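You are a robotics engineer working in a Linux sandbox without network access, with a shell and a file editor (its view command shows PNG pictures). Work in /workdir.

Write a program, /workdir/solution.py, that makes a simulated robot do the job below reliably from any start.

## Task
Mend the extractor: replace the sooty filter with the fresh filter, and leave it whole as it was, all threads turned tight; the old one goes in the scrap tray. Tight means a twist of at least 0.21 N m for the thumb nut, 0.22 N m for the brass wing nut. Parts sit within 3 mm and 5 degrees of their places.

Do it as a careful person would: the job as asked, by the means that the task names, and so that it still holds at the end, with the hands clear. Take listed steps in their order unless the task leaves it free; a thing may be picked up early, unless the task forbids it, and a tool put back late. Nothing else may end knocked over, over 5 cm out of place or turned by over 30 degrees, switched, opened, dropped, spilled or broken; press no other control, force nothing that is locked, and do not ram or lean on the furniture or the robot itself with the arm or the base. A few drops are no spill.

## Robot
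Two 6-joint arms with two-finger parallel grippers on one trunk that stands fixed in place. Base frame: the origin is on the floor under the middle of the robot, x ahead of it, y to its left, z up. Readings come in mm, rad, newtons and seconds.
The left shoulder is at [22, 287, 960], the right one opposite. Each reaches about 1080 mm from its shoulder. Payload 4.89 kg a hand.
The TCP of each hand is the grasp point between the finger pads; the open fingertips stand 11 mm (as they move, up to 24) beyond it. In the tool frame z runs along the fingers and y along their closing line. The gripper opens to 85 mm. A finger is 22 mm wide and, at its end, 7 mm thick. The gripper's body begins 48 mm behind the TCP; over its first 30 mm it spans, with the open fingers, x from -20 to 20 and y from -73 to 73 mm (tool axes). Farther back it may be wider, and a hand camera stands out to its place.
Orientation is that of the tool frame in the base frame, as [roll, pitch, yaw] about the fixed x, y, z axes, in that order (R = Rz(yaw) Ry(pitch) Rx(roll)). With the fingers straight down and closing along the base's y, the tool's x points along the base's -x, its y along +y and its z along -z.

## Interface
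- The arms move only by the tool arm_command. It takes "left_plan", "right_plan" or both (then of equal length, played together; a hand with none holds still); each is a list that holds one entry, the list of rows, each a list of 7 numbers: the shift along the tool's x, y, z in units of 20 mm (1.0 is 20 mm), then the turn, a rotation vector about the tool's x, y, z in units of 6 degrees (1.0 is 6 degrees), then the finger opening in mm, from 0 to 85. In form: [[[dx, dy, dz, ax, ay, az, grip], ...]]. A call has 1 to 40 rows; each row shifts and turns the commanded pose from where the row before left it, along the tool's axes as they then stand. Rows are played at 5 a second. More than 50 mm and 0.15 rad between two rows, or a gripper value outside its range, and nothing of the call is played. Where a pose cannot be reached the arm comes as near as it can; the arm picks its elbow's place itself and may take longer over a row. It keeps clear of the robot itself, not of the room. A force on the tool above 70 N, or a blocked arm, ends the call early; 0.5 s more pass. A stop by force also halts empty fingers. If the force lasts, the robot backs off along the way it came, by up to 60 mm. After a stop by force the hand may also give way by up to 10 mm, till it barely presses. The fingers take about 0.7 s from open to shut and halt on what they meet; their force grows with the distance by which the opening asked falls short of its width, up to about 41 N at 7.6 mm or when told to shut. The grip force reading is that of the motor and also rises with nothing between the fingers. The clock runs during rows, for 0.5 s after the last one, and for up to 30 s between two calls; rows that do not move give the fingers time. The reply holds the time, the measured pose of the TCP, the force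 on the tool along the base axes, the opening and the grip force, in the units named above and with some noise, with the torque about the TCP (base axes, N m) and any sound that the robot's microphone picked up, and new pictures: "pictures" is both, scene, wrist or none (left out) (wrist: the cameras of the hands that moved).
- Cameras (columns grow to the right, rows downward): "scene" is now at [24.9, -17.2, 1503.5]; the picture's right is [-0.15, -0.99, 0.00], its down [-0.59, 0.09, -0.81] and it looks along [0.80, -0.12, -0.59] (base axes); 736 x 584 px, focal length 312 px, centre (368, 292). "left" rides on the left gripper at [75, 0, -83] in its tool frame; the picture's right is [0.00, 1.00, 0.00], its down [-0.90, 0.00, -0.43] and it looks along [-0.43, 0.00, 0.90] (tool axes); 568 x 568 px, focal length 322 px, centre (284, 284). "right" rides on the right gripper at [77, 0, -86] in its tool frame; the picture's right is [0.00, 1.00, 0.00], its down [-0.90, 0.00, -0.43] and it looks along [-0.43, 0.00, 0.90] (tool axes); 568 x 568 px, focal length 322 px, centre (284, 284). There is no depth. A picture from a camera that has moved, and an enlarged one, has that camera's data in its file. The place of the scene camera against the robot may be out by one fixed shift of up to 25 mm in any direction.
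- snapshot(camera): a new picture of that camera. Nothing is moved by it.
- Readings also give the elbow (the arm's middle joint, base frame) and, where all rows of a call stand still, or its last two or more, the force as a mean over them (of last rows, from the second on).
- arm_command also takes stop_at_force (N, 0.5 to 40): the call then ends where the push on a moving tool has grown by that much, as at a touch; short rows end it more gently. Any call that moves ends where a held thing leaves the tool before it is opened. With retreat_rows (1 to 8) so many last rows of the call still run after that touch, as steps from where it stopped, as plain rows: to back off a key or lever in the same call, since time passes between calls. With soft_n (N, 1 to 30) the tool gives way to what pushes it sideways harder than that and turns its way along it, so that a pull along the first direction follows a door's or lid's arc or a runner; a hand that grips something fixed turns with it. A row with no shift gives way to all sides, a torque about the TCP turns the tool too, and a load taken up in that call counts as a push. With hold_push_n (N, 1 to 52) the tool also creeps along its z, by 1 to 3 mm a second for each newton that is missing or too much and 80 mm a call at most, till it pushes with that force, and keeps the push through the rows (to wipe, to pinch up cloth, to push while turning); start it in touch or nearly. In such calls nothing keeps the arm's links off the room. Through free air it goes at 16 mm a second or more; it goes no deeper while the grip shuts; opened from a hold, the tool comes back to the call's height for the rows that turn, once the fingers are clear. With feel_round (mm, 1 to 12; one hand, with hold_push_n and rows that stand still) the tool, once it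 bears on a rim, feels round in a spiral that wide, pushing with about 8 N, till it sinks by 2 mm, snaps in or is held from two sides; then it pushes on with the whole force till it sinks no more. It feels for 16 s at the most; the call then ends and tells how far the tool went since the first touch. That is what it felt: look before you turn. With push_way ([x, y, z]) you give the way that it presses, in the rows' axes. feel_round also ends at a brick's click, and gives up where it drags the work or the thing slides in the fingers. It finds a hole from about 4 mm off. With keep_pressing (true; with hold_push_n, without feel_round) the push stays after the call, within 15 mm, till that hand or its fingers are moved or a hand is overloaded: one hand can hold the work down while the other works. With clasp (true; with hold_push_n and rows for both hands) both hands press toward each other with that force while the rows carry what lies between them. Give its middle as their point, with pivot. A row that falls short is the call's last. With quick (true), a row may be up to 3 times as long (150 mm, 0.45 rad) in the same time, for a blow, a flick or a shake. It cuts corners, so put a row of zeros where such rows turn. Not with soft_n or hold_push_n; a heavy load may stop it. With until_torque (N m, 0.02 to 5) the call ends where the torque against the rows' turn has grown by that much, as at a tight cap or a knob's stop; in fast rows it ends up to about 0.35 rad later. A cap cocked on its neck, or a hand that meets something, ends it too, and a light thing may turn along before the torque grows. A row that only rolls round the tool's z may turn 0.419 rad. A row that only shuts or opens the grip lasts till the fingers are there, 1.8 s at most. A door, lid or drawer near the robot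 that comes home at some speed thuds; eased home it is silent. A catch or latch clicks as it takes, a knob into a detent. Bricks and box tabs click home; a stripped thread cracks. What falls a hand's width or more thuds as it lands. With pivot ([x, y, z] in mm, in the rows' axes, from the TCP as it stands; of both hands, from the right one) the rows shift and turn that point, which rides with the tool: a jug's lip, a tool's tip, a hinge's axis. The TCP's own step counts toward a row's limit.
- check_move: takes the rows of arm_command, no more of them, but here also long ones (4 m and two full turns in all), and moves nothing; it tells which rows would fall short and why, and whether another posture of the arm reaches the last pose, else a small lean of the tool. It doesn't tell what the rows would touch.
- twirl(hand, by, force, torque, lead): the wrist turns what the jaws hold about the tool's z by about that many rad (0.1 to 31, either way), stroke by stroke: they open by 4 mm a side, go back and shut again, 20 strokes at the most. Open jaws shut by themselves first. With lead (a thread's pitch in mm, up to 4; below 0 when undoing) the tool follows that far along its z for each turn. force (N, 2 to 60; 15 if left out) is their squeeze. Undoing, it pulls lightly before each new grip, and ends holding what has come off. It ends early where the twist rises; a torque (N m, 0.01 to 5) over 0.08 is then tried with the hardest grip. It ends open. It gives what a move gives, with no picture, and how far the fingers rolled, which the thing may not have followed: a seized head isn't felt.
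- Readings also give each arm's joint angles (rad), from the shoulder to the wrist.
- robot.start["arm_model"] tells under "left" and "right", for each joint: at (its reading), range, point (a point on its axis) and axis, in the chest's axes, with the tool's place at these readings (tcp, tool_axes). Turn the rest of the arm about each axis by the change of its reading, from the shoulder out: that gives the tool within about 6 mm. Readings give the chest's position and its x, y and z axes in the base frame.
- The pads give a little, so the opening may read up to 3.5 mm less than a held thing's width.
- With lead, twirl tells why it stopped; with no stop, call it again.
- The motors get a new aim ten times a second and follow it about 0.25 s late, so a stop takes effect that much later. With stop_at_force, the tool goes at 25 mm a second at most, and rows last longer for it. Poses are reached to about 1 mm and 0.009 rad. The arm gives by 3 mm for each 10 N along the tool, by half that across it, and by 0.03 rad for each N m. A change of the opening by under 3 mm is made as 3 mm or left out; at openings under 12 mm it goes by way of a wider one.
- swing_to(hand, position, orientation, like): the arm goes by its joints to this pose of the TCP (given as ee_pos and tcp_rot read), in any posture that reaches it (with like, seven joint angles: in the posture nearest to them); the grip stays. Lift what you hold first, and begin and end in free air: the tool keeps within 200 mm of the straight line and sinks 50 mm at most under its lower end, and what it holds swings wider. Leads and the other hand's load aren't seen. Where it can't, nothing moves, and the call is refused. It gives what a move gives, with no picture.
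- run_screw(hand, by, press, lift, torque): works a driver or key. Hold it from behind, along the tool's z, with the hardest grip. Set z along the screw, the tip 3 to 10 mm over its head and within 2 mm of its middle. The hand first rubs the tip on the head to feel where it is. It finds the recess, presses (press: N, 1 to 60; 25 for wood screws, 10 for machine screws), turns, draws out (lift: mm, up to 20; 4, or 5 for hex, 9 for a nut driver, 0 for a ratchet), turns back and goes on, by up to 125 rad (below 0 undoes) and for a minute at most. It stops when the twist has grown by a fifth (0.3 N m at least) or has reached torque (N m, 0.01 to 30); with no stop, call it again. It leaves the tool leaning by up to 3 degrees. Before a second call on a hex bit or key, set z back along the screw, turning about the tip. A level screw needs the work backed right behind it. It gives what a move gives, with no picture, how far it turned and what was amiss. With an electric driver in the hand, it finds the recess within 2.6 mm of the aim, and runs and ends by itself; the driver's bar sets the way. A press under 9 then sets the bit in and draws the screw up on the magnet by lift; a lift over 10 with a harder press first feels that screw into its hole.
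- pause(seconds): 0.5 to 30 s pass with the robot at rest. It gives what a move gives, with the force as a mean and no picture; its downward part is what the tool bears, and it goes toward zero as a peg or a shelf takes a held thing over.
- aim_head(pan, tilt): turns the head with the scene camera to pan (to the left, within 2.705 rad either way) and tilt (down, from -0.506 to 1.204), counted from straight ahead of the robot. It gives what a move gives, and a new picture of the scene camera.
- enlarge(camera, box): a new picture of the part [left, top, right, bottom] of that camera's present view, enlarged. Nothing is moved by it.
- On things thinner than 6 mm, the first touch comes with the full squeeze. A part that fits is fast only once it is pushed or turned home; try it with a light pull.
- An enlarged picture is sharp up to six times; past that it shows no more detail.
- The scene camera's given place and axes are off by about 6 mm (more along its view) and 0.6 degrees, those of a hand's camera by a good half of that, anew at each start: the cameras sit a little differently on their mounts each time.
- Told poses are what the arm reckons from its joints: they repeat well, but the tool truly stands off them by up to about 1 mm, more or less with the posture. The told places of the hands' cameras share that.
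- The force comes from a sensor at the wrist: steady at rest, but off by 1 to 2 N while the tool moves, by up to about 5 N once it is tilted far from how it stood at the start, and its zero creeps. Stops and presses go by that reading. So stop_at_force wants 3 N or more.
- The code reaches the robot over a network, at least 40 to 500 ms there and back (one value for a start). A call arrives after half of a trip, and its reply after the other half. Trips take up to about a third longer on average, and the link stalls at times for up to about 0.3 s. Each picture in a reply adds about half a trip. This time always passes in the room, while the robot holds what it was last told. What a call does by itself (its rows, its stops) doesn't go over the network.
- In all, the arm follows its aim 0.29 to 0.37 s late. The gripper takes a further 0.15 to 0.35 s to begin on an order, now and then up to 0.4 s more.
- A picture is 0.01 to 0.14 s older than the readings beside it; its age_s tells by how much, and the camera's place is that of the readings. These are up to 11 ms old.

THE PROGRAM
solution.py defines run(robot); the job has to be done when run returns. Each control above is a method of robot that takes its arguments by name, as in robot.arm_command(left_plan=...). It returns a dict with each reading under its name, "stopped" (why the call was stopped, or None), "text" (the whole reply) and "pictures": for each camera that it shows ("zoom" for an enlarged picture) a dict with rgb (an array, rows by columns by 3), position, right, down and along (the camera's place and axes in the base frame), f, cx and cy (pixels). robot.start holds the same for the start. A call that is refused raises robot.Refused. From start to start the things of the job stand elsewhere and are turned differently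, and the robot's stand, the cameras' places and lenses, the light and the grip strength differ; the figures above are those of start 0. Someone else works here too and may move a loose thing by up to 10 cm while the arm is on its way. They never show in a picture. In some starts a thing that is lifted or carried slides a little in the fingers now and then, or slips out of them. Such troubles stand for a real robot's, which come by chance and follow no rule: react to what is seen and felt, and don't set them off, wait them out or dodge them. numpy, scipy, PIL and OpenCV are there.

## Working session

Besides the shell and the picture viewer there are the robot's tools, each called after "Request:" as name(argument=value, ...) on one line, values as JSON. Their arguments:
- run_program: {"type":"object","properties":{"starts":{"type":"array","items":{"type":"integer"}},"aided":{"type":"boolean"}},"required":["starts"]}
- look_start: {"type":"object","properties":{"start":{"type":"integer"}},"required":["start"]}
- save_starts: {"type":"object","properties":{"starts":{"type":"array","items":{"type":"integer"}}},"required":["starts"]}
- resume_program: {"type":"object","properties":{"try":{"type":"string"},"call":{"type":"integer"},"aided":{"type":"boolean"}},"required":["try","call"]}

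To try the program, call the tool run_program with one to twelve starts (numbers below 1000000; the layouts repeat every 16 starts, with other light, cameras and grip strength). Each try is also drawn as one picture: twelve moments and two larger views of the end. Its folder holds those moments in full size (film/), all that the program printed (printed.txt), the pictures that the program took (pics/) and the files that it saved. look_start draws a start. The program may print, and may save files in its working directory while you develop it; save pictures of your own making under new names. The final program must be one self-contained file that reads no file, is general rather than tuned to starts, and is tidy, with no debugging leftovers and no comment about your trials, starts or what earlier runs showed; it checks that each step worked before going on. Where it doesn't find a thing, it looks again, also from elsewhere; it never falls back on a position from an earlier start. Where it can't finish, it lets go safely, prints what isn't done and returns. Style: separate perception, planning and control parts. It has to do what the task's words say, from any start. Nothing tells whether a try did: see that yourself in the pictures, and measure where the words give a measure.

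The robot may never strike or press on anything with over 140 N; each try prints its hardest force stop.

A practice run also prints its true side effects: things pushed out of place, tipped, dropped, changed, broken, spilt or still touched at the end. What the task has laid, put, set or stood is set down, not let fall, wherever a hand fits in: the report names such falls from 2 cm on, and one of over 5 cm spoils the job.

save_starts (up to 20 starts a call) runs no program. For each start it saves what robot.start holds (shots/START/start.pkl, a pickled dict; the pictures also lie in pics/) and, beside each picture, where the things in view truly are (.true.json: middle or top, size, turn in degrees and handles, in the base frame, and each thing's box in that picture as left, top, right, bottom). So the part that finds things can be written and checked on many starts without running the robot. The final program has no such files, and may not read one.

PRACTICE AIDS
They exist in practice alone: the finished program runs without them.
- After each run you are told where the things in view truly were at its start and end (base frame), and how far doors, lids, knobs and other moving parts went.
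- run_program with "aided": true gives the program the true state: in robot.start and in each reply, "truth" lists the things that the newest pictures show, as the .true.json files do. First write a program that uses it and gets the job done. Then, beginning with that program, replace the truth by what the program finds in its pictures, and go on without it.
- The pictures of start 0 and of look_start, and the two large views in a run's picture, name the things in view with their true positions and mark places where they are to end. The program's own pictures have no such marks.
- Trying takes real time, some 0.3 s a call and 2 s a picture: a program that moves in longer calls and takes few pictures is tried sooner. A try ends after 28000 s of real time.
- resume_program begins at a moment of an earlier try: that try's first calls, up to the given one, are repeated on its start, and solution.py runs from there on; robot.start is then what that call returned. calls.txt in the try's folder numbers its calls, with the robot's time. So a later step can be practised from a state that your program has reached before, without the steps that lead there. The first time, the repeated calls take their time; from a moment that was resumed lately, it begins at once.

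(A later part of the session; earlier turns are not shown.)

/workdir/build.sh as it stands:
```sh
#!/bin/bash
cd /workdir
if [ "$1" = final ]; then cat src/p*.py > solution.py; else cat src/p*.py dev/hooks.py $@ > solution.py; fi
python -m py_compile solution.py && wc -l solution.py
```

```bash
cd /workdir && cat dev/mkresume.py; cat dev/drops.py; head -c 600 runs/046_start308/calls.txt; grep -n "state_" dev/hooks.py | cut -c1-80
```

```text
import sys,pickle,base64,zlib
run,call,skip=sys.argv[1],sys.argv[2],int(sys.argv[3])
b=base64.b64encode(zlib.compress(open(f'/workdir/runs/{run}/state_{call}.pkl','rb').read())).decode()
open('/tmp/resume.py','w').write(f'''
import base64 as _b64, zlib as _zl
_ST=_pickle.loads(_zl.decompress(_b64.b64decode("{b}")))
_init=Job.__init__
def _jinit(s,robot):
    st=dict(robot.pause(seconds=0.5)); st['pictures']={{c:robot.snapshot(camera=c)['pictures'][c] for c in('left','right','scene')}}
    robot.start=st; _init(s,robot)
Job.__init__=_jinit
def _survey(s):
    h=s.hands; w=s.world=h.world=World(_ST['housing']); w.tray=Body(TRAY,_ST['tray'])
    w.bench=Bench.__new__(Bench); w.bench.rooms=_ST['rooms']; w.bench.frame=_ST['frame']
    for p,v in zip(w.parts,_ST['parts']): p.pose,p.state,p.raised,p.twist=v
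    for k,a in h.arms.items():
        _,a.opening,a.last_opening,name,load,a.camera.mount,a.camera.shift=_ST['arms'][k]
        if name: a.part=[p for p in w.parts if p.name==name][0]; a.load=Body(a.part.shape,load)
    h.scene.mount,h.scene.shift=_ST['scene']
    if w.cowl.state=='seated' and w.new_filter.state=='loose': s.reserved=[Body(COWL,parking_goals(w,w.cowl).poses[0])]
    h.recover()
Job.survey=_survey
_ps=Job.plan_steps
Job.plan_steps=lambda s:_ps(s)[{skip}:]
''')

# drop parts on purpose and let the job put them in order again
def _drop(s,part,tilt,height):
    h,w=s.hands,s.world; rng=_S.setdefault('rng',np.random.default_rng(_SEED))
    goals=partial(parking_goals,w,part,[])
    arm=s.get(part,goals)
    for _ in range(300):
        spot=parking_goals(w,part).poses; spot=spot[rng.integers(len(spot))]
        if part.shape.size<60 and w.bench.room_at(place_of(spot)[None])[0]<45 and _<200: continue
        spot=spot if part.shape.size>60 else upright(place_of(spot),rng.uniform(0,6.3))
        T=shifted(spot@part.shape.resting(tilt*DEG,rng.uniform(0,6.3)),height*Z)@inverse(arm.load.pose)
        if abs(T[2,1])<0.35 and clearances(w.obstacles(),arm.side,np.array([T,backed(T)]),85 if part.width>40 else 50,8).min()>=5:
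            try: h.travel(arm,T); break
            except Trouble as t:
                if not arm.part: raise
    else: _log('no drop pose'); return h.set_down(arm,goals)
    op=part.opening; arm.let_go_of('lost'); arm.grip(op); _log('DROPPED',part.name,tilt,height,_d(part.pose))
def _dropsteps(s):
    w=s.world; by={p.name[:3]:p for p in w.parts}; steps=[]
    for name,tilt,height in _DROPS:
        def drop(part,tilt=tilt,height=height):
            if not _S.get('done')==(id(drop),part.state): _drop(s,part,tilt,height)
            s.hands.recover()
        steps+=[(drop,by[name]),(s.park,by[name])]
    return steps
Job.plan_steps=_dropsteps
_ins=Job.insist
def _insist(s,step,part):
    try:
        if step.__name__=='drop': _log('=== drop',part.name); step(part) if part.state=='loose' else _log('skipped')
        else:
            if part.state=='lost': s.hands.recover()
            _ins(s,step,part); _log('RESULT',part.name,part.state,_d(part.pose),_truth_of(part))
    except s.troubles as t:
        _log('FAILED',step.__name__,part.name,t)
        if step.__name__!='drop' and part.state=='lost': part.state='gone'; part.pose=pose((0,0,-900))
Job.insist=_insist
print=lambda *a,**k: _print(*a,**k) if 'file' in k or str(a[0])[:3] in('END','CRA') else _log('>>>',*a)
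1 3.0 s arm_command
2 6.3 s arm_command
3 6.5 s enlarge
4 13.4 s enlarge
5 18.7 s arm_command
6 18.8 s enlarge
7 19.5 s enlarge
8 23.2 s enlarge
9 28.4 s arm_command
10 33.5 s arm_command
11 33.7 s enlarge
12 34.3 s enlarge
13 38.4 s enlarge
14 43.9 s arm_command
15 44.1 s enlarge
16 44.5 s enlarge
17 47.4 s enlarge
18 47.9 s enlarge
19 52.3 s enlarge
20 58.8 s arm_command
21 59.0 s enlarge
22 59.9 s enlarge
23 62.4 s arm_command
24 62.6 s enlarge
25 64.8 s arm_command
26 67.4 s arm_command
27 67.5 s enlarge
28 69.2 s arm_command
29 70.5 s arm_command
30 70.7 s enlarge
31 73.1 s arm_command
3268:        arms={k: (a.pose, a.opening, a.last_opening, a.part and a.part.name, 
```

```bash
cd /workdir && python dev/mkresume.py 046_start308 712 11 && ./build.sh /tmp/resume.py
```

```text
2051 solution.py
```

Request:
resume_program(try="046_start308", call=712, aided=true)

```text
start 308: the program ran to its end; ended at 2013 s after 46 calls; force stops 0; side effects: none; picture: runs/047_start308/film.png
truly, at the start (base frame, mm): fresh filter middle [680.0, -147.0, 942.0], turned 133.0 degrees; intake cowl middle [769.0, 33.0, 1062.0], turned -45.0 degrees; brass wing nut middle [710.0, 92.0, 990.0], turned -45.0 degrees; brass wing nut middle [827.0, -26.0, 990.0], turned -45.0 degrees; fume scrap top [617.0, 185.0, 904.0], turned -45.0 degrees
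truly, at the end (base frame, mm): intake cowl middle [767.0, 32.0, 1062.0], turned -46.0 degrees; brass wing nut middle [710.0, 91.0, 990.0], turned -38.0 degrees; brass wing nut middle [820.0, -12.0, 993.0], turned 109.0 degrees; sooty filter middle [618.0, 186.0, 946.0], turned -49.0 degrees; fume scrap top [617.0, 185.0, 904.0], turned -45.0 degrees
truly, parts that move: left workbench drawer slides from 0 (shut) to 415 (open) mm: 0 at the start, 0 to 0 on the way, 0 at the end
Trying again: no hand could take the right wing nut straight to its place.
Trying again: no hand could take the right wing nut straight to its place.
Trying again: no hand could take the right wing nut straight to its place.
Trying again: no hand could take the right wing nut straight to its place.
Trying again: no hand could take the right wing nut straight to its place.
Trying again: no hand could take the right wing nut straight to its place.
Trying again: no hand could take the right wing nut straight to its place.
Trying again: no hand could take the right wing nut straight to its place.
Trying again: no hand could take the right wing nut straight to its place.
Stopped: no hand could take the right wing nut straight to its place. Not done: tighten the right wing nut.
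END real 1379 pics 33
```

```bash
cd /workdir; ls; cat runs/047_start308/log.txt | head -50; wc -l src/*
```

```text
__pycache__
build.sh
dev
pics
runs
shots
solution.py
src
src_044
src_045b
src_046
start0
1730.5 #7    look_at_seat<locate brass wing nut p4 sup 0.46 [824.3 -19.2 987. ] y-74 t4 ERR [ 4.  -7.8  4.4] yaw -3 truetilt 49
1730.5 #9 LOCATED right wing nut fallen p6 [823.2 -15.5 985.9] y107 t46 ab [67.  8. 93.] true [-0.9 -3.8 -0.1] tilt 49 0.44 0.41 0.34 0.37 0.29 0.82
1730.5 #9 === tighten right wing nut real 1052
1730.5 #9 >>> Trying again: no hand could take the right wing nut straight to its place.
1752.1 #11    look_at_seat<locate brass wing nut p7 sup 0.46 [823.6 -17.1 987.1] y-73 t2 ERR [ 3.5 -5.4  4.6] yaw -2 truetilt 49
1752.1 #13 LOCATED right wing nut fallen p9 [823.2 -15.5 985.9] y107 t46 ab [67.  8. 93.] true [-0.9 -3.8 -0.1] tilt 49 0.44 0.42 0.33 0.35 0.29 0.81
1752.1 #13 >>> Trying again: no hand could take the right wing nut straight to its place.
1780.6 #15    look_at_seat<locate brass wing nut p10 sup 0.46 [823.6 -17.2 987.1] y-73 t2 ERR [ 3.5 -5.5  4.6] yaw -2 truetilt 49
1780.6 #17 LOCATED right wing nut fallen p12 [823.2 -15.6 985.9] y107 t47 ab [67.  8. 93.] true [-0.9 -3.7 -0.1] tilt 49 0.46 0.34 0.33 0.37 0.30 0.79
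1780.6 #17 >>> Trying again: no hand could take the right wing nut straight to its place.
1812.1 #19    look_at_seat<locate brass wing nut p13 sup 0.46 [823.6 -17.2 987.1] y-73 t2 ERR [ 3.5 -5.6  4.6] yaw -2 truetilt 49
1812.1 #21 LOCATED right wing nut fallen p15 [823.1 -15.4 985.8] y107 t46 ab [67.  8. 93.] true [-0.9 -3.9 -0.1] tilt 49 0.47 0.36 0.35 0.37 0.29 0.81
1812.1 #21 >>> Trying again: no hand could take the right wing nut straight to its place.
1844.3 #23    look_at_seat<locate brass wing nut p16 sup 0.45 [823.8 -17.7 987.3] y-73 t2 ERR [ 3.7 -6.   4.8] yaw -2 truetilt 49
1844.3 #25 LOCATED right wing nut fallen p18 [823.2 -15.4 985.9] y107 t46 ab [67.  8. 93.] true [-0.9 -3.8 -0.1] tilt 49 0.48 0.35 0.37 0.36 0.30 0.80
1844.3 #25 >>> Trying again: no hand could take the right wing nut straight to its place.
1870.8 #27    look_at_seat<locate brass wing nut p19 sup 0.46 [823.8 -17.6 987.1] y-73 t1 ERR [ 3.6 -5.8  4.5] yaw -2 truetilt 49
1870.8 #29 LOCATED right wing nut fallen p21 [823.2 -15.5 985.9] y107 t46 ab [67.  8. 93.] true [-0.9 -3.8 -0.1] tilt 49 0.45 0.40 0.36 0.37 0.28 0.82
1870.8 #29 >>> Trying again: no hand could take the right wing nut straight to its place.
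1891.5 #31    look_at_seat<locate brass wing nut p22 sup 0.46 [823.5 -16.9 987.1] y-73 t2 ERR [ 3.4 -5.3  4.5] yaw -2 truetilt 49
1891.5 #33 LOCATED right wing nut fallen p24 [823.2 -15.5 985.9] y107 t46 ab [67.  8. 93.] true [-0.9 -3.8 -0.1] tilt 49 0.47 0.37 0.33 0.37 0.29 0.80
1891.5 #33 >>> Trying again: no hand could take the right wing nut straight to its place.
1919.0 #35    look_at_seat<locate brass wing nut p25 sup 0.46 [823.6 -17.2 987.1] y-73 t2 ERR [ 3.5 -5.5  4.6] yaw -2 truetilt 49
1919.0 #37 LOCATED right wing nut fallen p27 [823.1 -15.4 985.8] y107 t46 ab [67.  8. 93.] true [-0.9 -3.9 -0.1] tilt 49 0.46 0.40 0.35 0.37 0.30 0.81
1919.0 #37 >>> Trying again: no hand could take the right wing nut straight to its place.
1949.3 #39    look_at_seat<locate brass wing nut p28 sup 0.46 [823.5 -17.  987.1] y-73 t2 ERR [ 3.4 -5.3  4.6] yaw -2 truetilt 49
1949.3 #41 LOCATED right wing nut fallen p30 [823.1 -15.3 985.8] y107 t46 ab [67.  8. 93.] true [-0.9 -3.9 -0.1] tilt 49 0.44 0.40 0.34 0.38 0.29 0.82
1949.3 #41 >>> Trying again: no hand could take the right wing nut straight to its place.
1980.6 #43    look_at_seat<locate brass wing nut p31 sup 0.46 [823.8 -17.7 987.3] y-73 t2 ERR [ 3.6 -5.9  4.8] yaw -2 truetilt 49
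1980.6 #45 LOCATED right wing nut fallen p33 [823.2 -15.4 985.8] y107 t46 ab [67.  8. 93.] true [-0.9 -3.9 -0.1] tilt 49 0.43 0.43 0.36 0.37 0.30 0.80
1980.6 #45 >>> Stopped: no hand could take the right wing nut straight to its place. Not done: tighten the right wing nut.
2013.3 #46 travel right [ 350. -450. 1260.] h180 l-0 off 3.3
2013.3 #46 >>> END real 1379 pics 33
  452 src/p1_geometry.py
  401 src/p2_perception.py
  429 src/p3_planning.py
  506 src/p4_control.py
  154 src/p5_job.py
 1942 total
```

```bash
cd /workdir; cat src/p1_geometry.py src/p3_planning.py
```

```text
"""Replace the filter of a bench fume extractor with a two-armed robot.

The file has five parts: geometry (poses and models of the things), perception
(poses from pictures), planning (reach, clearance, grasps, routes), control
(arm motions and hand skills) and the job itself. Units are mm, rad, N and N m.
"""
import itertools
from contextlib import suppress
from copy import copy
from dataclasses import dataclass, replace
from functools import cached_property, lru_cache, partial, reduce

import cv2
import numpy as np
from scipy.ndimage import median_filter
from scipy.spatial.transform import Rotation

# =============================================================================
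# Geometry
# =============================================================================

DEG = np.pi / 180
X, Y, Z = np.eye(3)


class Trouble(Exception):
    """A step did not work out."""


class NoWay(Trouble):
    """An arm has no clear way to a pose."""


def pose(place=(0, 0, 0), axes=np.eye(3)):
    T = np.eye(4)
    T[:3, :3], T[:3, 3] = axes, place
    return T


def turn(axis, angle):
    return Rotation.from_rotvec(np.asarray(axis, float) * angle).as_matrix()


def upright(place, yaw=0.0):
    return pose(place, turn(Z, yaw))


def inverse(T):
    return pose(-T[:3, :3].T @ T[:3, 3], T[:3, :3].T)


def apply(T, points):
    return np.asarray(points, float) @ T[:3, :3].T + T[:3, 3]


def shifted(T, by):
    return pose(T[:3, 3] + by, T[:3, :3])


def place_of(T):
    return T[:3, 3].copy()


def yaw_of(T):
    return np.arctan2(T[1, 0] - T[0, 1], T[0, 0] + T[1, 1])


def tilt_of(T):
    return np.arccos(np.clip(T[2, 2], -1, 1))


def gap_between(A, B):
    return np.linalg.norm(A[:3, 3] - B[:3, 3])


def swung(T, about, angle):
    """A pose turned about the vertical through a point."""
    return upright(about, angle) @ shifted(T, -np.asarray(about))


def wrap(angle, period=2 * np.pi):
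    return (angle + period / 2) % period - period / 2


def spread(start, end, spacing):
    """Points at even spacing on a line, without its ends."""
    count = max(1, int(round(np.linalg.norm(end - start) / spacing)))
    return start + np.outer((np.arange(count) + 0.5) / count, end - start)


def lines(ends, spacing):
    """Points and tangents on straight edges."""
    runs = [spread(a, b, spacing) for a, b in ends]
    ways = [np.tile((b - a) / np.linalg.norm(b - a), (len(run), 1)) for (a, b), run in zip(ends, runs)]
    return list(zip(runs, ways))


class Frustum:
    """A cylinder or cut cone on the z axis through `at`, with an optional bore."""

    def __init__(self, low, high, radius, top_radius=None, bore=0.0, at=(0, 0)):
        self.low, self.high, self.bore = low, high, bore
        self.radii = (radius, radius if top_radius is None else top_radius)
        self.at = np.array([*at, 0.0])

    def distance(self, points):
        r = np.hypot(points[..., 0] - self.at[0], points[..., 1] - self.at[1])
        z = points[..., 2]
        radial = r - np.interp(z, (self.low, self.high), self.radii)
        if self.bore:
            radial = np.maximum(radial, self.bore - r)
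        return np.maximum(radial, np.maximum(self.low - z, z - self.high))

    def ring(self, radius, height, spacing):
        angles = np.linspace(0, 2 * np.pi, max(10, int(2 * np.pi * radius / spacing)), endpoint=False)
        out = np.c_[np.cos(angles), np.sin(angles), 0 * angles]
        return self.at + radius * out + height * Z, np.cross(Z, out)

    def contours(self, eye, spacing):
        found = [self.ring(r, z, spacing) for r, z in zip(self.radii, (self.low, self.high))]
        if self.bore:
            found += [self.ring(self.bore, z, spacing) for z in (self.low, self.high)]
        ex, ey, ez = eye - self.at
        slope = (self.radii[1] - self.radii[0]) / (self.high - self.low)
        ratio = (self.radii[0] + slope * (ez - self.low)) / max(np.hypot(ex, ey), 1e-6)
        if abs(ratio) < 1:
            for side in (-1, 1):
                out = turn(Z, np.arctan2(ey, ex) + side * np.arccos(ratio))[:, 0]
                ends = [self.at + r * out + z * Z for r, z in zip(self.radii, (self.low, self.high))]
                found += lines([ends], spacing)
        return found

    def skin(self, spacing):
        heights = np.linspace(self.low, self.high, 2 + int((self.high - self.low) / spacing))
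        return np.vstack([self.ring(np.interp(z, (self.low, self.high), self.radii), z, spacing)[0] for z in heights])


class Prism:
    """A convex polygon (anticlockwise, in the xy plane of `frame`) drawn out along z."""

    def __init__(self, corners, low, high, frame=np.eye(4)):
        corners = np.array(corners, float)
        sides = np.roll(corners, -1, 0) - corners
        normals = np.c_[sides[:, 1], -sides[:, 0], 0 * sides[:, 0]] / np.hypot(*sides.T)[:, None]
        self.faces = [apply(frame, np.c_[corners, np.full(len(corners), z)]) for z in (low, high)]
        self.normals = np.vstack([normals, -Z, Z]) @ frame[:3, :3].T
        self.offsets = np.sum(self.normals * np.vstack([self.faces[0], self.faces[0][0], self.faces[1][0]]), 1)

    def distance(self, points):
        return reduce(np.maximum, (points @ normal - offset for normal, offset in zip(self.normals, self.offsets)))

    def contours(self, eye, spacing):
        ends = [pair for face in self.faces for pair in zip(face, np.roll(face, -1, 0))]
        return lines(ends + list(zip(*self.faces)), spacing)

    def skin(self, spacing):
        return np.vstack(self.faces + [points for points, _ in self.contours(None, spacing)])


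class Basin(Prism):
    """A prism that is hollow, with thin walls, and open at the top."""

    def distance(self, points):
        outside = [points @ normal - offset for normal, offset in zip(self.normals, self.offsets)]
        return np.maximum(reduce(np.maximum, outside), -2.5 - reduce(np.maximum, outside[:-1]))


def box(xs, ys, zs, frame=np.eye(4)):
    (x0, x1), (y0, y1) = sorted(xs), sorted(ys)
    return Prism([(x0, y0), (x1, y0), (x1, y1), (x0, y1)], *zs, frame)


class Shape:
    """A thing's model: a union of simple solids, its main colour, and whether it looks alike all round."""

    def __init__(self, solids, colour=None, is_round=False):
        self.solids, self.colour, self.is_round = solids, colour, is_round

    def distance(self, points):
        """Signed distance; too small, never too large, near corners."""
        return reduce(np.minimum, (solid.distance(points) for solid in self.solids))

    @cached_property
    def skin(self):
        return np.vstack(self.solid_skins)

    @cached_property
    def solid_skins(self):
        return [solid.skin(7.0) for solid in self.solids]

    @cached_property
    def middle(self):
        return (self.skin.min(0) + self.skin.max(0)) / 2

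    @cached_property
    def size(self):
        return np.linalg.norm(self.skin - self.middle, axis=1).max()

    @cached_property
    def core(self):
        """Points well inside the main solid."""
        skin = self.solid_skins[0]
        skin = skin[np.linspace(0, len(skin) - 1, 40).astype(int)]
        return skin.mean(0) + 0.7 * (skin - skin.mean(0))

    def resting(self, tilt, roll=0.0):
        """The pose on the plane z = 0, tipped towards x, with the middle over the origin."""
        axes = turn(Y, tilt) @ turn(Z, roll)
        return pose(np.append(-(axes @ self.middle)[:2], -(self.skin @ axes[2]).min()), axes)


@dataclass(eq=False)
class Body:
    shape: Shape
    pose: np.ndarray

    def distance(self, points):
        return self.shape.distance(apply(inverse(self.pose), points))

    def nearness(self, coordinates, limit):
        """The distance, up to a limit, of many points given as arrays of x, y and z."""
        def within(values, skin):
            bounds = zip(values, skin.min(0) - limit, skin.max(0) + limit)
            return np.flatnonzero(reduce(np.logical_and, ((v > low) & (v < high) for v, low, high in bounds)))

        flat = coordinates.reshape(3, -1)
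        found = np.full(flat.shape[1], float(limit))
        near = within(flat, apply(self.pose, self.shape.skin))
        local = self.pose[:3, :3].T @ (flat[:, near] - self.pose[:3, 3:])
        for solid, skin in zip(self.shape.solids, self.shape.solid_skins) if len(near) else ():
            nearer = within(local, skin)
            found[near[nearer]] = np.minimum(found[near[nearer]], solid.distance(local[:, nearer].T))
        return found.reshape(coordinates.shape[1:])

    @property
    def middle(self):
        return apply(self.pose, self.shape.middle)

    @property
    def bottom(self):
        return apply(self.pose, self.shape.skin)[:, 2].min()

    @property
    def is_tipped(self):
        return tilt_of(self.pose) > 30 * DEG

    @property
    def may_roll(self):
        return self.shape.is_round and abs(self.pose[2, 2]) < 0.3

    def agrees_with(self, other_pose):
        axes = (2,) if self.shape.is_round else (0, 2)
        turned = any(self.pose[:3, k] @ other_pose[:3, k] < np.cos(12 * DEG) for k in axes)
        return gap_between(self.pose, other_pose) < (40 if self.may_roll else 4) and not turned


# The extractor's parts. Each origin is the middle of the part's underside.
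DECK = 76.0
STUD_OFFSET, STUD_TOP, ROD_TOP = 83.0, DECK + 18, DECK + 115
FLANGE, FILTER_HEIGHT, LID_HEIGHT = 4.0, 85.0, 16.0
PITCH = 1.25
TRAY_FLOOR = 4.0


def threaded_pin(x, top):
    return [Frustum(DECK, top - 1, 4.0, at=(x, 0)), Frustum(top - 1, top, 4.0, 3.0, at=(x, 0))]


def point_symmetric(half):
    return half + [(-x, -y) for x, y in half]


def wing(yaw):
    outline = [(7, 3), (12, 4), (18, 11), (18, 20), (13.3, 21), (6.5, 11)]
    return Prism(outline, -2, 2, pose(axes=turn(Z, yaw) @ turn(X, np.pi / 2)))


CASE = Shape([box((-106.7, 106.7), (-64.2, 64.2), (0.8, DECK - 0.8))], 'teal')
HOUSING = Shape(CASE.solids + threaded_pin(0, ROD_TOP) + threaded_pin(-STUD_OFFSET, STUD_TOP)
                + threaded_pin(STUD_OFFSET, STUD_TOP), 'teal')
FLANGE_OUTLINE = point_symmetric([(97.7, -8), (97.7, 8), (85.5, 18), (20, 53), (-20, 53), (-85.5, 18)])
COWL = Shape([Frustum(FLANGE, 124.3, 43), Frustum(124.3, 144, 43, 25.5), Frustum(144, 172, 25.5),
              Prism(FLANGE_OUTLINE, 0, FLANGE)], 'grey')
FILTER = Shape([Frustum(5, 80, 28, bore=17), Frustum(0, 5, 29, bore=17), Frustum(80, 85, 29, bore=17)], 'dark', True)
LID = Shape([Frustum(0, 4, 29, bore=5), Frustum(4, LID_HEIGHT, 14, bore=5)], 'grey', True)
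THUMB_NUT = Shape([Frustum(5, 18, 14.7, bore=4.4), Frustum(0, 5, 9, bore=4.4)], 'dark', True)
WING_NUT = Shape([Frustum(0, 10.5, 8.3, bore=4.4), wing(0), wing(np.pi)], 'brass')
TRAY = Shape([Basin(point_symmetric([(57, -62), (57, 62), (52, 67), (-52, 67)]), 2, 29.5)], 'red')
CLOSED_EXTRACTOR = Shape(CASE.solids + [Frustum(DECK + solid.low, DECK + solid.high, *solid.radii)
                                        for solid in COWL.solids[:3]], 'teal')
# The bench top, and the zones behind and beside the extractor that the arms keep out of.
BENCH_TOP = Shape([box((-900, 900), (-500, 340), (-60, 0))])
KEEP_OUT = [Shape([box(*extent)]) for extent in (
    ((-900, 900), (340, 400), (-60, 900)), ((-500, 500), (160, 340), (0, 250)), ((285, 900), (-65, 340), (0, 110)))]


@dataclass(frozen=True)
class Tumble:
    """How a kind of part lies when it has tipped over, and how it is stood up again. Angles in degrees."""
    rests: tuple  # pairs of tilt and roll
    width: float  # between the fingers
    waist: float  # where it is gripped, from its underside
    tilts: tuple  # at which it may be let go, best first


@dataclass(frozen=True)
class Kind:
    """How a kind of part is held, and how it sits on the extractor."""
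    shape: Shape
    tumble: Tumble
    width: float       # between the fingers
    opening: int       # of the fingers before the grip
    floor: float       # height of the fingertips over the part's underside
    rise: float        # lift that frees it from what it sits over
    rim: float         # height over its seat at which it catches when off centre
    lead: float = 0.0  # height over its seat at which a nut rests before it is turned
    tight: float = 0.0  # least twist that a nut must be given
    firm: float = 0.0  # twist that is aimed at


COWL_TUMBLE = Tumble(((96, 60), (96, 90), (96, 120)), 51, 158, (0,))
FILTER_TUMBLE = Tumble(((90, 0),), 58, 55, (0, 10))
LID_TUMBLE = Tumble(((180, 0),), 58, 2, (45, 55, 63, 70))
THUMB_TUMBLE = Tumble(((90, 0), (180, 0)), 29.5, 12, (0, 12, 22, 30, 90))
WING_TUMBLE = Tumble(((90, 72), (90, 90), (90, 108), (123, 90), (48, 0)), 36, 15, (0, 12, 22, 30, 90))
COWL_KIND = Kind(COWL, COWL_TUMBLE, 51, 85, 145, 119, STUD_TOP - DECK)
FILTER_KIND = Kind(FILTER, FILTER_TUMBLE, 58, 85, 60, ROD_TOP - DECK, 8)
LID_KIND = Kind(LID, LID_TUMBLE, 28, 54, 6.5, 30, 30)
THUMB_KIND = Kind(THUMB_NUT, THUMB_TUMBLE, 29.5, 46, 4.3, 14, 14, 7.5, 0.21, 0.36)
WING_KIND = Kind(WING_NUT, WING_TUMBLE, 16.5, 46, 3, 14, 14, 7.5, 0.22, 0.39)


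@dataclass(eq=False)
class Part(Body):
    name: str
    kind: Kind
    seat: np.ndarray      # in the housing's frame
    state: str            # 'seated', 'screwed', 'held', 'loose', 'fallen' or 'lost'
    raised: float = 0.0   # how far a nut stands over its seat
    twist: float = 0.0    # the greatest that a nut has been given

    @property
    def width(self):
        return self.kind.tumble.width if self.is_tipped else self.kind.width

    @property
    def opening(self):
        return min(round(self.width) + (40 if self.may_roll else 24), 85) if self.is_tipped else self.kind.opening


class World:
    """What the robot knows of the bench and the things on it."""

    def __init__(self, housing_pose):
        def part(name, kind, x, z, state='seated'):
            return Part(kind.shape, housing_pose @ pose((x, 0, z)), name, kind, pose((x, 0, z)), state)

        self.housing = Body(HOUSING, housing_pose)
        self.tray = None
        self.bench = None
        self.poor_places = []  # bodies where a part found no footing, or could not be taken up well
        self.wing_nuts = [part(f'{side} wing nut', WING_KIND, x, DECK + FLANGE, 'screwed')
                          for side, x in (('right', STUD_OFFSET), ('left', -STUD_OFFSET))]
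        self.cowl = part('cowl', COWL_KIND, 0, DECK)
        self.thumb_nut = part('thumb nut', THUMB_KIND, 0, DECK + FILTER_HEIGHT + LID_HEIGHT, 'screwed')
        self.lid = part('lid', LID_KIND, 0, DECK + FILTER_HEIGHT)
        self.old_filter = part('sooty filter', FILTER_KIND, 0, DECK)
        self.new_filter = part('fresh filter', FILTER_KIND, 0, DECK, 'lost')
        self.parts = [*self.wing_nuts, self.cowl, self.thumb_nut, self.lid, self.old_filter, self.new_filter]

    def place_housing(self, new_pose):
        """Note where the housing is, with all that is on it."""
        change = new_pose @ inverse(self.housing.pose)
        for body in (self.housing, *self.mounted_parts):
            body.pose = change @ body.pose

    def move_housing(self, new_pose):
        """Note that the housing has slid on the bench."""
< truncated lines 379-595 >
...linalg.norm(tools[:, :3, 3] - T[:3, 3], axis=1)
                 for T, gap in zip((start, end), end_gaps)]
        return np.all(gaps >= np.minimum(margin, np.minimum(*eased)))

    bodies, checked = world.obstacles(), {}
    end_gaps = np.maximum(gaps_at([start, end]), 0)
    carried = np.vstack([hand_shape(opening).skin] + ([apply(load.pose, load.shape.skin)] if load else []))
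    cruise = world.bench_height + CRUISE - min((carried @ T[2, :3]).min() for T in (start, end))
    low, top = sorted((start[2, 3], end[2, 3]))
    routes = [[start, end]] if low > cruise or gap_between(start, end) < 30 else []
    routes += routes_at(max(top, cruise) + np.array([0, 40, 80, 130, 190, 260]))
    routes += routes_at(np.arange(max(low, cruise), top, 40))
    routes += routes_at([cruise, cruise + 130], shifted(home(side, load), (150, -250 * SIDES[side], 0)))
    for margin, long_way, corners in itertools.product((20, 8), (False, True), routes):
        legs = [(a, b, long_way and k == len(corners) // 2 - 1) for k, (a, b) in enumerate(zip(corners, corners[1:]))]
        if all(is_clear(*leg, margin) for leg in legs):
            return [T for a, b, long in legs for T in line(a, b, long_way=long) + [b]]
    raise NoWay(f'the {side} hand has no clear way')


def viewpoints(world, side, place, distance):
    """Tool poses that show a place to the hand's camera, easiest first."""
    seen_at = np.array([76, 0, -84]) + distance * turn(Y, -20 * DEG)[:, 2]
    options = [(head, lean) for lean in np.array([0, 15, 30]) * DEG for head in np.arange(12) * np.pi / 6]
    tools = np.array([pose(place, tool_axes(*option)) @ pose(-seen_at) for option in options])
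    cost = postures(side, tools)[0] + np.abs(options)[:, 1]
    clear = clearances(world.obstacles(), side, tools, 85, 30) >= 30
    return [tools[k] for k in np.argsort(cost) if clear[k]]


def lift_of(world, part, part_pose):
    """How far a part is raised from a pose before it travels; one that lies may swing down as it rises."""
    free = part.kind.rise if world.is_over_seat(part, part_pose) else 30
    return free + 12 + (1.2 if tilt_of(part_pose) > 80 * DEG else 0.1) * part.shape.size


def best_tool(world, side, part, tools, costs, lift, further_cost=lambda tool: 0, bound=np.inf):
    """The cost and index of the best tool pose at which a part can be gripped, let go and lifted."""
    bodies, best = world.obstacles(but=part), (bound, None)
    lifted = tools + (pose(lift * Z) - np.eye(4))
    usable = np.abs(tools[:, 2, 1]) < 0.3
    points = hand_shape(round(part.width)).skin
    heights = tools[usable, 2, :3] @ points.T + tools[usable, 2, 3:] - world.bench_height
    usable[usable] = (heights * tip_weights(points, round(part.width))).min(1) >= 4
    costs = np.where(usable, costs, np.inf) + np.max([postures(side, T)[0] for T in (tools, backed(tools), lifted)], 0)
    for k in np.argsort(costs)[:150]:
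        if costs[k] >= best[0] - 0.2:
            break
        gap = np.inf
        for poses, opening in (([backed(tools[k], distance) for distance in (0, BACK_OFF / 2, BACK_OFF)], part.opening),
                               ([tools[k], (tools[k] + lifted[k]) / 2, lifted[k]], round(part.width))):
            if gap >= 4:
                gap = min(gap, 12, *clearances(bodies, side, np.array(poses), opening, 12, gripping=True))
        if gap >= 4:
            best = min(best, (costs[k] + (12 - gap) / 16 + further_cost(tools[k]), k), key=lambda option: option[0])
    return best


@dataclass
class Goals:
    """Poses to choose from, such as those in which a part may be left, with a cost for each."""
    poses: np.ndarray
    costs: np.ndarray

    @classmethod
    def of(cls, pairs):
        return cls(*map(np.array, zip(*pairs)))

    def without(self, shunned):
        """The goals that are unlike all the shunned poses."""
        keep = np.ones(len(self.costs), bool)
        for T in shunned:
            keep &= (np.abs(self.poses - T)[:, :3] > (0.3, 0.3, 0.3, 50)).any((1, 2))
        return Goals(self.poses[keep], self.costs[keep])


def all_round(T, count=24):
    return [T @ upright((0, 0, 0), angle) for angle in np.arange(count) * 2 * np.pi / count]


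def seat_goals(world, part):
    seat = world.seat_of(part)
    poses = np.array(all_round(seat, {COWL_KIND: 1, WING_KIND: 72}.get(part.kind, 24)))
    if part.kind is not WING_KIND:
        return Goals(poses, np.zeros(len(poses)))
    window = plan_window(world.without(part), replace(part, pose=seat, raised=0), -1)
    holds = np.array([min(map(window.hold, yaw_of(T) - SEATING)) for T in poses])
    return Goals(poses[holds > -5 * DEG], -5 * np.minimum(holds[holds > -5 * DEG], 20 * DEG))


def tray_goals(world):
    return Goals(np.array(all_round(shifted(world.tray.pose, TRAY_FLOOR * Z))), np.zeros(24))


def lie_of(axes):
    """The tilt and the roll of a part with these axes."""
    return np.arccos(np.clip(axes[2, 2], -1, 1)), np.arctan2(axes[2, 1], -axes[2, 0])


def attitudes(part):
    """How a part may be left on the bench, with costs: upright or, if it has tipped over, as near to it as may be."""
    if not part.is_tipped:
        return [(np.eye(4), 0)]
    now, roll = lie_of(part.pose)
    rolls = np.arange(12) * np.pi / 6 if now > 160 * DEG else [roll]
    yaw = 0 if part.shape.size < 60 else -roll
    tilts = [(tilt * DEG, tilt / 40) for tilt in part.kind.tumble.tilts if tilt < now / DEG - 25] + [(now, 6)]
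    return [(upright((0, 0, 0), yaw) @ part.shape.resting(tilt, roll), cost) for tilt, cost in tilts for roll in rolls]


def askew_attitudes(load):
    """How a part that is held askew may be let go on the bench, with costs."""
    lies = [lie_of(tool_axes(0, lean) @ load.pose[:3, :3]) for lean in LEANS]
    return [(load.shape.resting(tilt, roll), 3 * tilt) for tilt, roll in lies]


def parking_goals(world, part, reserved=(), lies=None):
    """Places on the bare bench, well away from its edge, from other things and, if possible, from reserved places."""
    frame, shape = world.bench.frame, part.shape
    foot = shape.skin[shape.skin[:, 2] < 12]
    foot = foot[::max(1, len(foot) // 40)] * (1, 1, 0) + 8 * Z
    places = disc(420, 20)
    places = places[(places[:, 1] < -70) & (world.bench.room_at(apply(frame, places)) > 30)]
    large, found = shape.size > 60, []
    for yaw in np.array([-45, 0, 45, 90]) * DEG if large else (0,):
        points = apply(frame, places[:, None] + foot @ turn(Z, yaw).T)
        room = world.bench.room_at(points).min(1)
        gap, spare = (reduce(np.minimum, (body.distance(points).min(1) for body in bodies), np.full(len(places), 70))
                      for bodies in ([*world.things(but=part), *world.zones()], [*world.poor_places, *reserved]))
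        from_filter = np.linalg.norm(apply(frame, places) - place_of(world.new_filter.pose), axis=1)
        cost = (np.linalg.norm(places, axis=1) / 600 - np.minimum(room, 55) / 40 - np.minimum(gap, spare) / 40
                - np.minimum(from_filter, 300 if large else 150) / 100 + 4 * (spare <= 12))
        worth = np.where((room > 10) & (gap > 12), -cost, -np.inf)
        found += [(cost[k], frame @ upright(places[k], yaw)) for k in peaks(worth, places, 25, 25 if large else 70)]
    if not found:
        raise Trouble(f'there is no room on the bench for the {part.name}')
    found.sort(key=lambda option: option[0])
    spots = [(T, cost) for cost, spot in found for T in all_round(spot, 2 if large else 12)]
    goals = Goals.of((T @ attitude, cost + extra) for attitude, extra in lies or attitudes(part)
                     for T, cost in spots)
    # A part that stays on its side is stood up best with its top towards the robot.
    goals.costs += np.where(np.abs(goals.poses[:, 2, 2]) < 0.2, 1 + goals.poses[:, 0, 2], 0)
    return goals


def plan_placing(world, side, part, in_hand, goals):
    """The cost of the best goal for a part that is held so, and that goal or None."""
    if not len(goals.poses):
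        return np.inf, None
    tools = pose(2 * Z) @ goals.poses @ inverse(in_hand)
    cost, k = best_tool(world, side, part, tools, goals.costs - goals.costs.min(), lift_of(world, part, goals.poses[0]))
    return cost, None if k is None else goals.poses[k]


def grips_round(part, point, heads, leans, bench_height):
    """Tool poses with the fingertips just past a point of a part, but clear of what it lies on, with costs."""
    floor, found = max(part.bottom, bench_height) + 1.5, []
    for head, lean in itertools.product(heads, leans):
        axes = tool_axes(head, lean)
        tip = point + 9 * axes[:, 2]
        tip[2] = max(tip[2], floor + 11 * abs(np.sin(lean)))
        found.append((pose(tip - fingertip(part.width) * axes[:, 2], axes), 1.5 * abs(lean)))
    return found


def proper_grips(world, part):
    """Tool poses in which the pads close squarely on a part, whether it stands or lies."""
    if not part.is_tipped:
        angles = (-12, 0, 12, 168, 180, 192) if part.kind is WING_KIND else range(0, 360, 15)
        return Goals.of((part.pose @ upright((0, 0, 0), angle * DEG) @ grip_on(part.kind, lean), 1.5 * abs(lean))
                        for lean in LEANS for angle in angles)
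    is_upside_down = tilt_of(part.pose) > 160 * DEG
    ahead = part.pose[:2, 0 if is_upside_down else 2]
    heads = np.arctan2(ahead[1], ahead[0]) + np.arange(0, 360, 30 if is_upside_down else 180) * DEG
    return Goals.of(grips_round(part, apply(part.pose, part.kind.tumble.waist * Z), heads, LEANS, world.bench_height))


def makeshift_grips(world, part):
    """Tool poses that pinch a part in a tight spot anyhow, if need be with the edge of the pads."""
    leans = np.array([-42, -30, -22, -15, -10, -5, 0, 5, 10, 15, 22, 30]) * DEG
    grips = grips_round(part, part.middle, np.arange(0, 360, 15) * DEG, leans, world.bench_height)
    return Goals.of((shifted(tool, aside * tool[:3, 0] * (1, 1, 0)), cost + abs(aside) / 5)
                    for aside in (0, -7, 7) for tool, cost in grips)


def plan_grasp(world, part, grips, goals):
    """The side and the one of the grips with which a part is best taken to one of the goals, or None."""
    def cost_of_placing(side, tool):
        return plan_placing(world, side, part, inverse(tool) @ part.pose, goals)[0]

    best, bound = None, np.inf
    for side in SIDES:
        fits = clearances([part, *world.obstacles(but=part)], side, grips.poses, part.opening, 4, gripping=True) >= 4
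        bound, k = best_tool(world, side, part, grips.poses, np.where(fits, grips.costs, np.inf),
                             lift_of(world, part, part.pose), partial(cost_of_placing, side), bound)
        best = best if k is None else (side, grips.poses[k])
    return best


# How far a wing nut's wings lead the fingers' closing line: with the pads flat on the hub they
# have play between two angles; held by their tips they take a twist that grows with the lead.
HUB_DRIVE, HUB_PLAY = 68 * DEG, 110 * DEG
TIP_LEAST, TIP_FIRM, TIP_MOST = -14 * DEG, 15 * DEG, 35 * DEG
SEATING = np.array([5, 35]) * DEG  # a wing nut comes tight within this range past its whole turns


@dataclass
class Window:
    """The range of headings in which a hand can turn a nut. `way` is 1 to undo it and -1 to do it up."""
    side: str
    grip: np.ndarray
    way: int
    start: float
    width: float
    entry: float = 0.0

    def tool(self, place, angle):
        """The tool's pose on a nut, at an angle from the window's start."""
        return upright(place, self.start + self.way * angle) @ self.grip

    def wing_angle(self, yaw):
        return (self.way * (yaw - self.start - np.pi / 2) - TIP_LEAST) % np.pi + TIP_LEAST

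    def hold(self, yaw):
        """How well (above 0) the hand can put a firm twist on wings that stand so."""
        angle = self.wing_angle(yaw)
        return max(min(a - TIP_FIRM, HUB_DRIVE + self.width - 6 * DEG - a) for a in (angle, angle + np.pi))

    def stroke(self, yaw, near_seat):
        """First and last angle of the next stroke on a wing nut, and where its wings will then be."""
        angle = self.wing_angle(yaw)
        if near_seat and angle + np.pi < HUB_DRIVE + self.width - 10 * DEG:
            angle += np.pi
        elif angle > HUB_PLAY + self.width - 8 * DEG:
            angle -= np.pi
        if angle >= TIP_MOST:
            first, last = min(max(angle - HUB_PLAY, 0), self.width), self.width
            lead = max(angle - first, HUB_DRIVE)
        else:
            first = 0 if near_seat else max(angle - 10 * DEG, 0)
            lead = angle - first
            last = min(self.width, 28 * DEG) if near_seat and lead < 4 * DEG else self.width
        return first, last, yaw + self.way * (last + lead - angle)


def longest_run(flags):
    """Start and length of the longest run of true flags round a circle."""
    best, length = (0, 0), 0
    for k, flag in enumerate(np.r_[flags, flags]):
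        length = length + 1 if flag else 0
        best = max(best, (k + 1 - length, min(length, len(flags))), key=lambda run: run[1])
    return best


def plan_window(world, nut, way, firm_yaws=()):
    """The best window in which to turn a nut; a wing nut should take a firm twist at the given yaws."""
    bodies, step = world.obstacles(but=nut), 2 * DEG
    seat = place_of(nut.pose) * (1, 1, 0) + world.seat_of(nut)[2, 3] * Z
    enough = 114 * DEG if nut.kind is WING_KIND else np.pi
    best, best_worth = None, -np.inf
    for lean, side in itertools.product(sorted(LEANS, key=abs), SIDES):
        if enough - 0.3 * abs(lean) < best_worth:
            continue
        grip = grip_on(nut.kind, lean)
        tools = np.array(all_round(pose(seat), 180)) @ grip
        strain = postures(side, tools + (pose((nut.kind.lead + 4) * Z) - np.eye(4)), 0.22)[0]
        usable = np.isfinite(strain)
        for opening in (nut.kind.opening, round(nut.kind.width)):
            usable[usable] = clearances(bodies, side, tools[usable], opening, 3, gripping=True, reserve=0.22) >= 3
        first, count = longest_run(usable)
        kept = min(count, round(enough / step) + 1)
        if kept < 20:
            continue
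        run = min(((k + np.arange(kept)) % 180 for k in range(first, first + count - kept + 1)),
                  key=lambda indices: strain[indices].max())[::way]
        window = Window(side, grip, way, run[0] * step, (kept - 1) * step)
        hold = min((window.hold(yaw) for yaw in firm_yaws), default=1)
        worth = (window.width - 0.3 * abs(lean) - 0.1 * strain[run].max()
                 + 3 * min(hold - 8 * DEG, 0) + 8 * min(window.width - 60 * DEG, 0))
        if worth > best_worth:
            off_middle = np.abs(np.arange(kept) - kept / 2) * step
            _, k = best_tool(world, side, nut, tools[run], off_middle, lift_of(world, nut, nut.pose))
            if k is not None:
                best, best_worth, window.entry = window, worth, k * step
    if best is None:
        raise Trouble(f'no hand can turn the {nut.name}')
    return best
```

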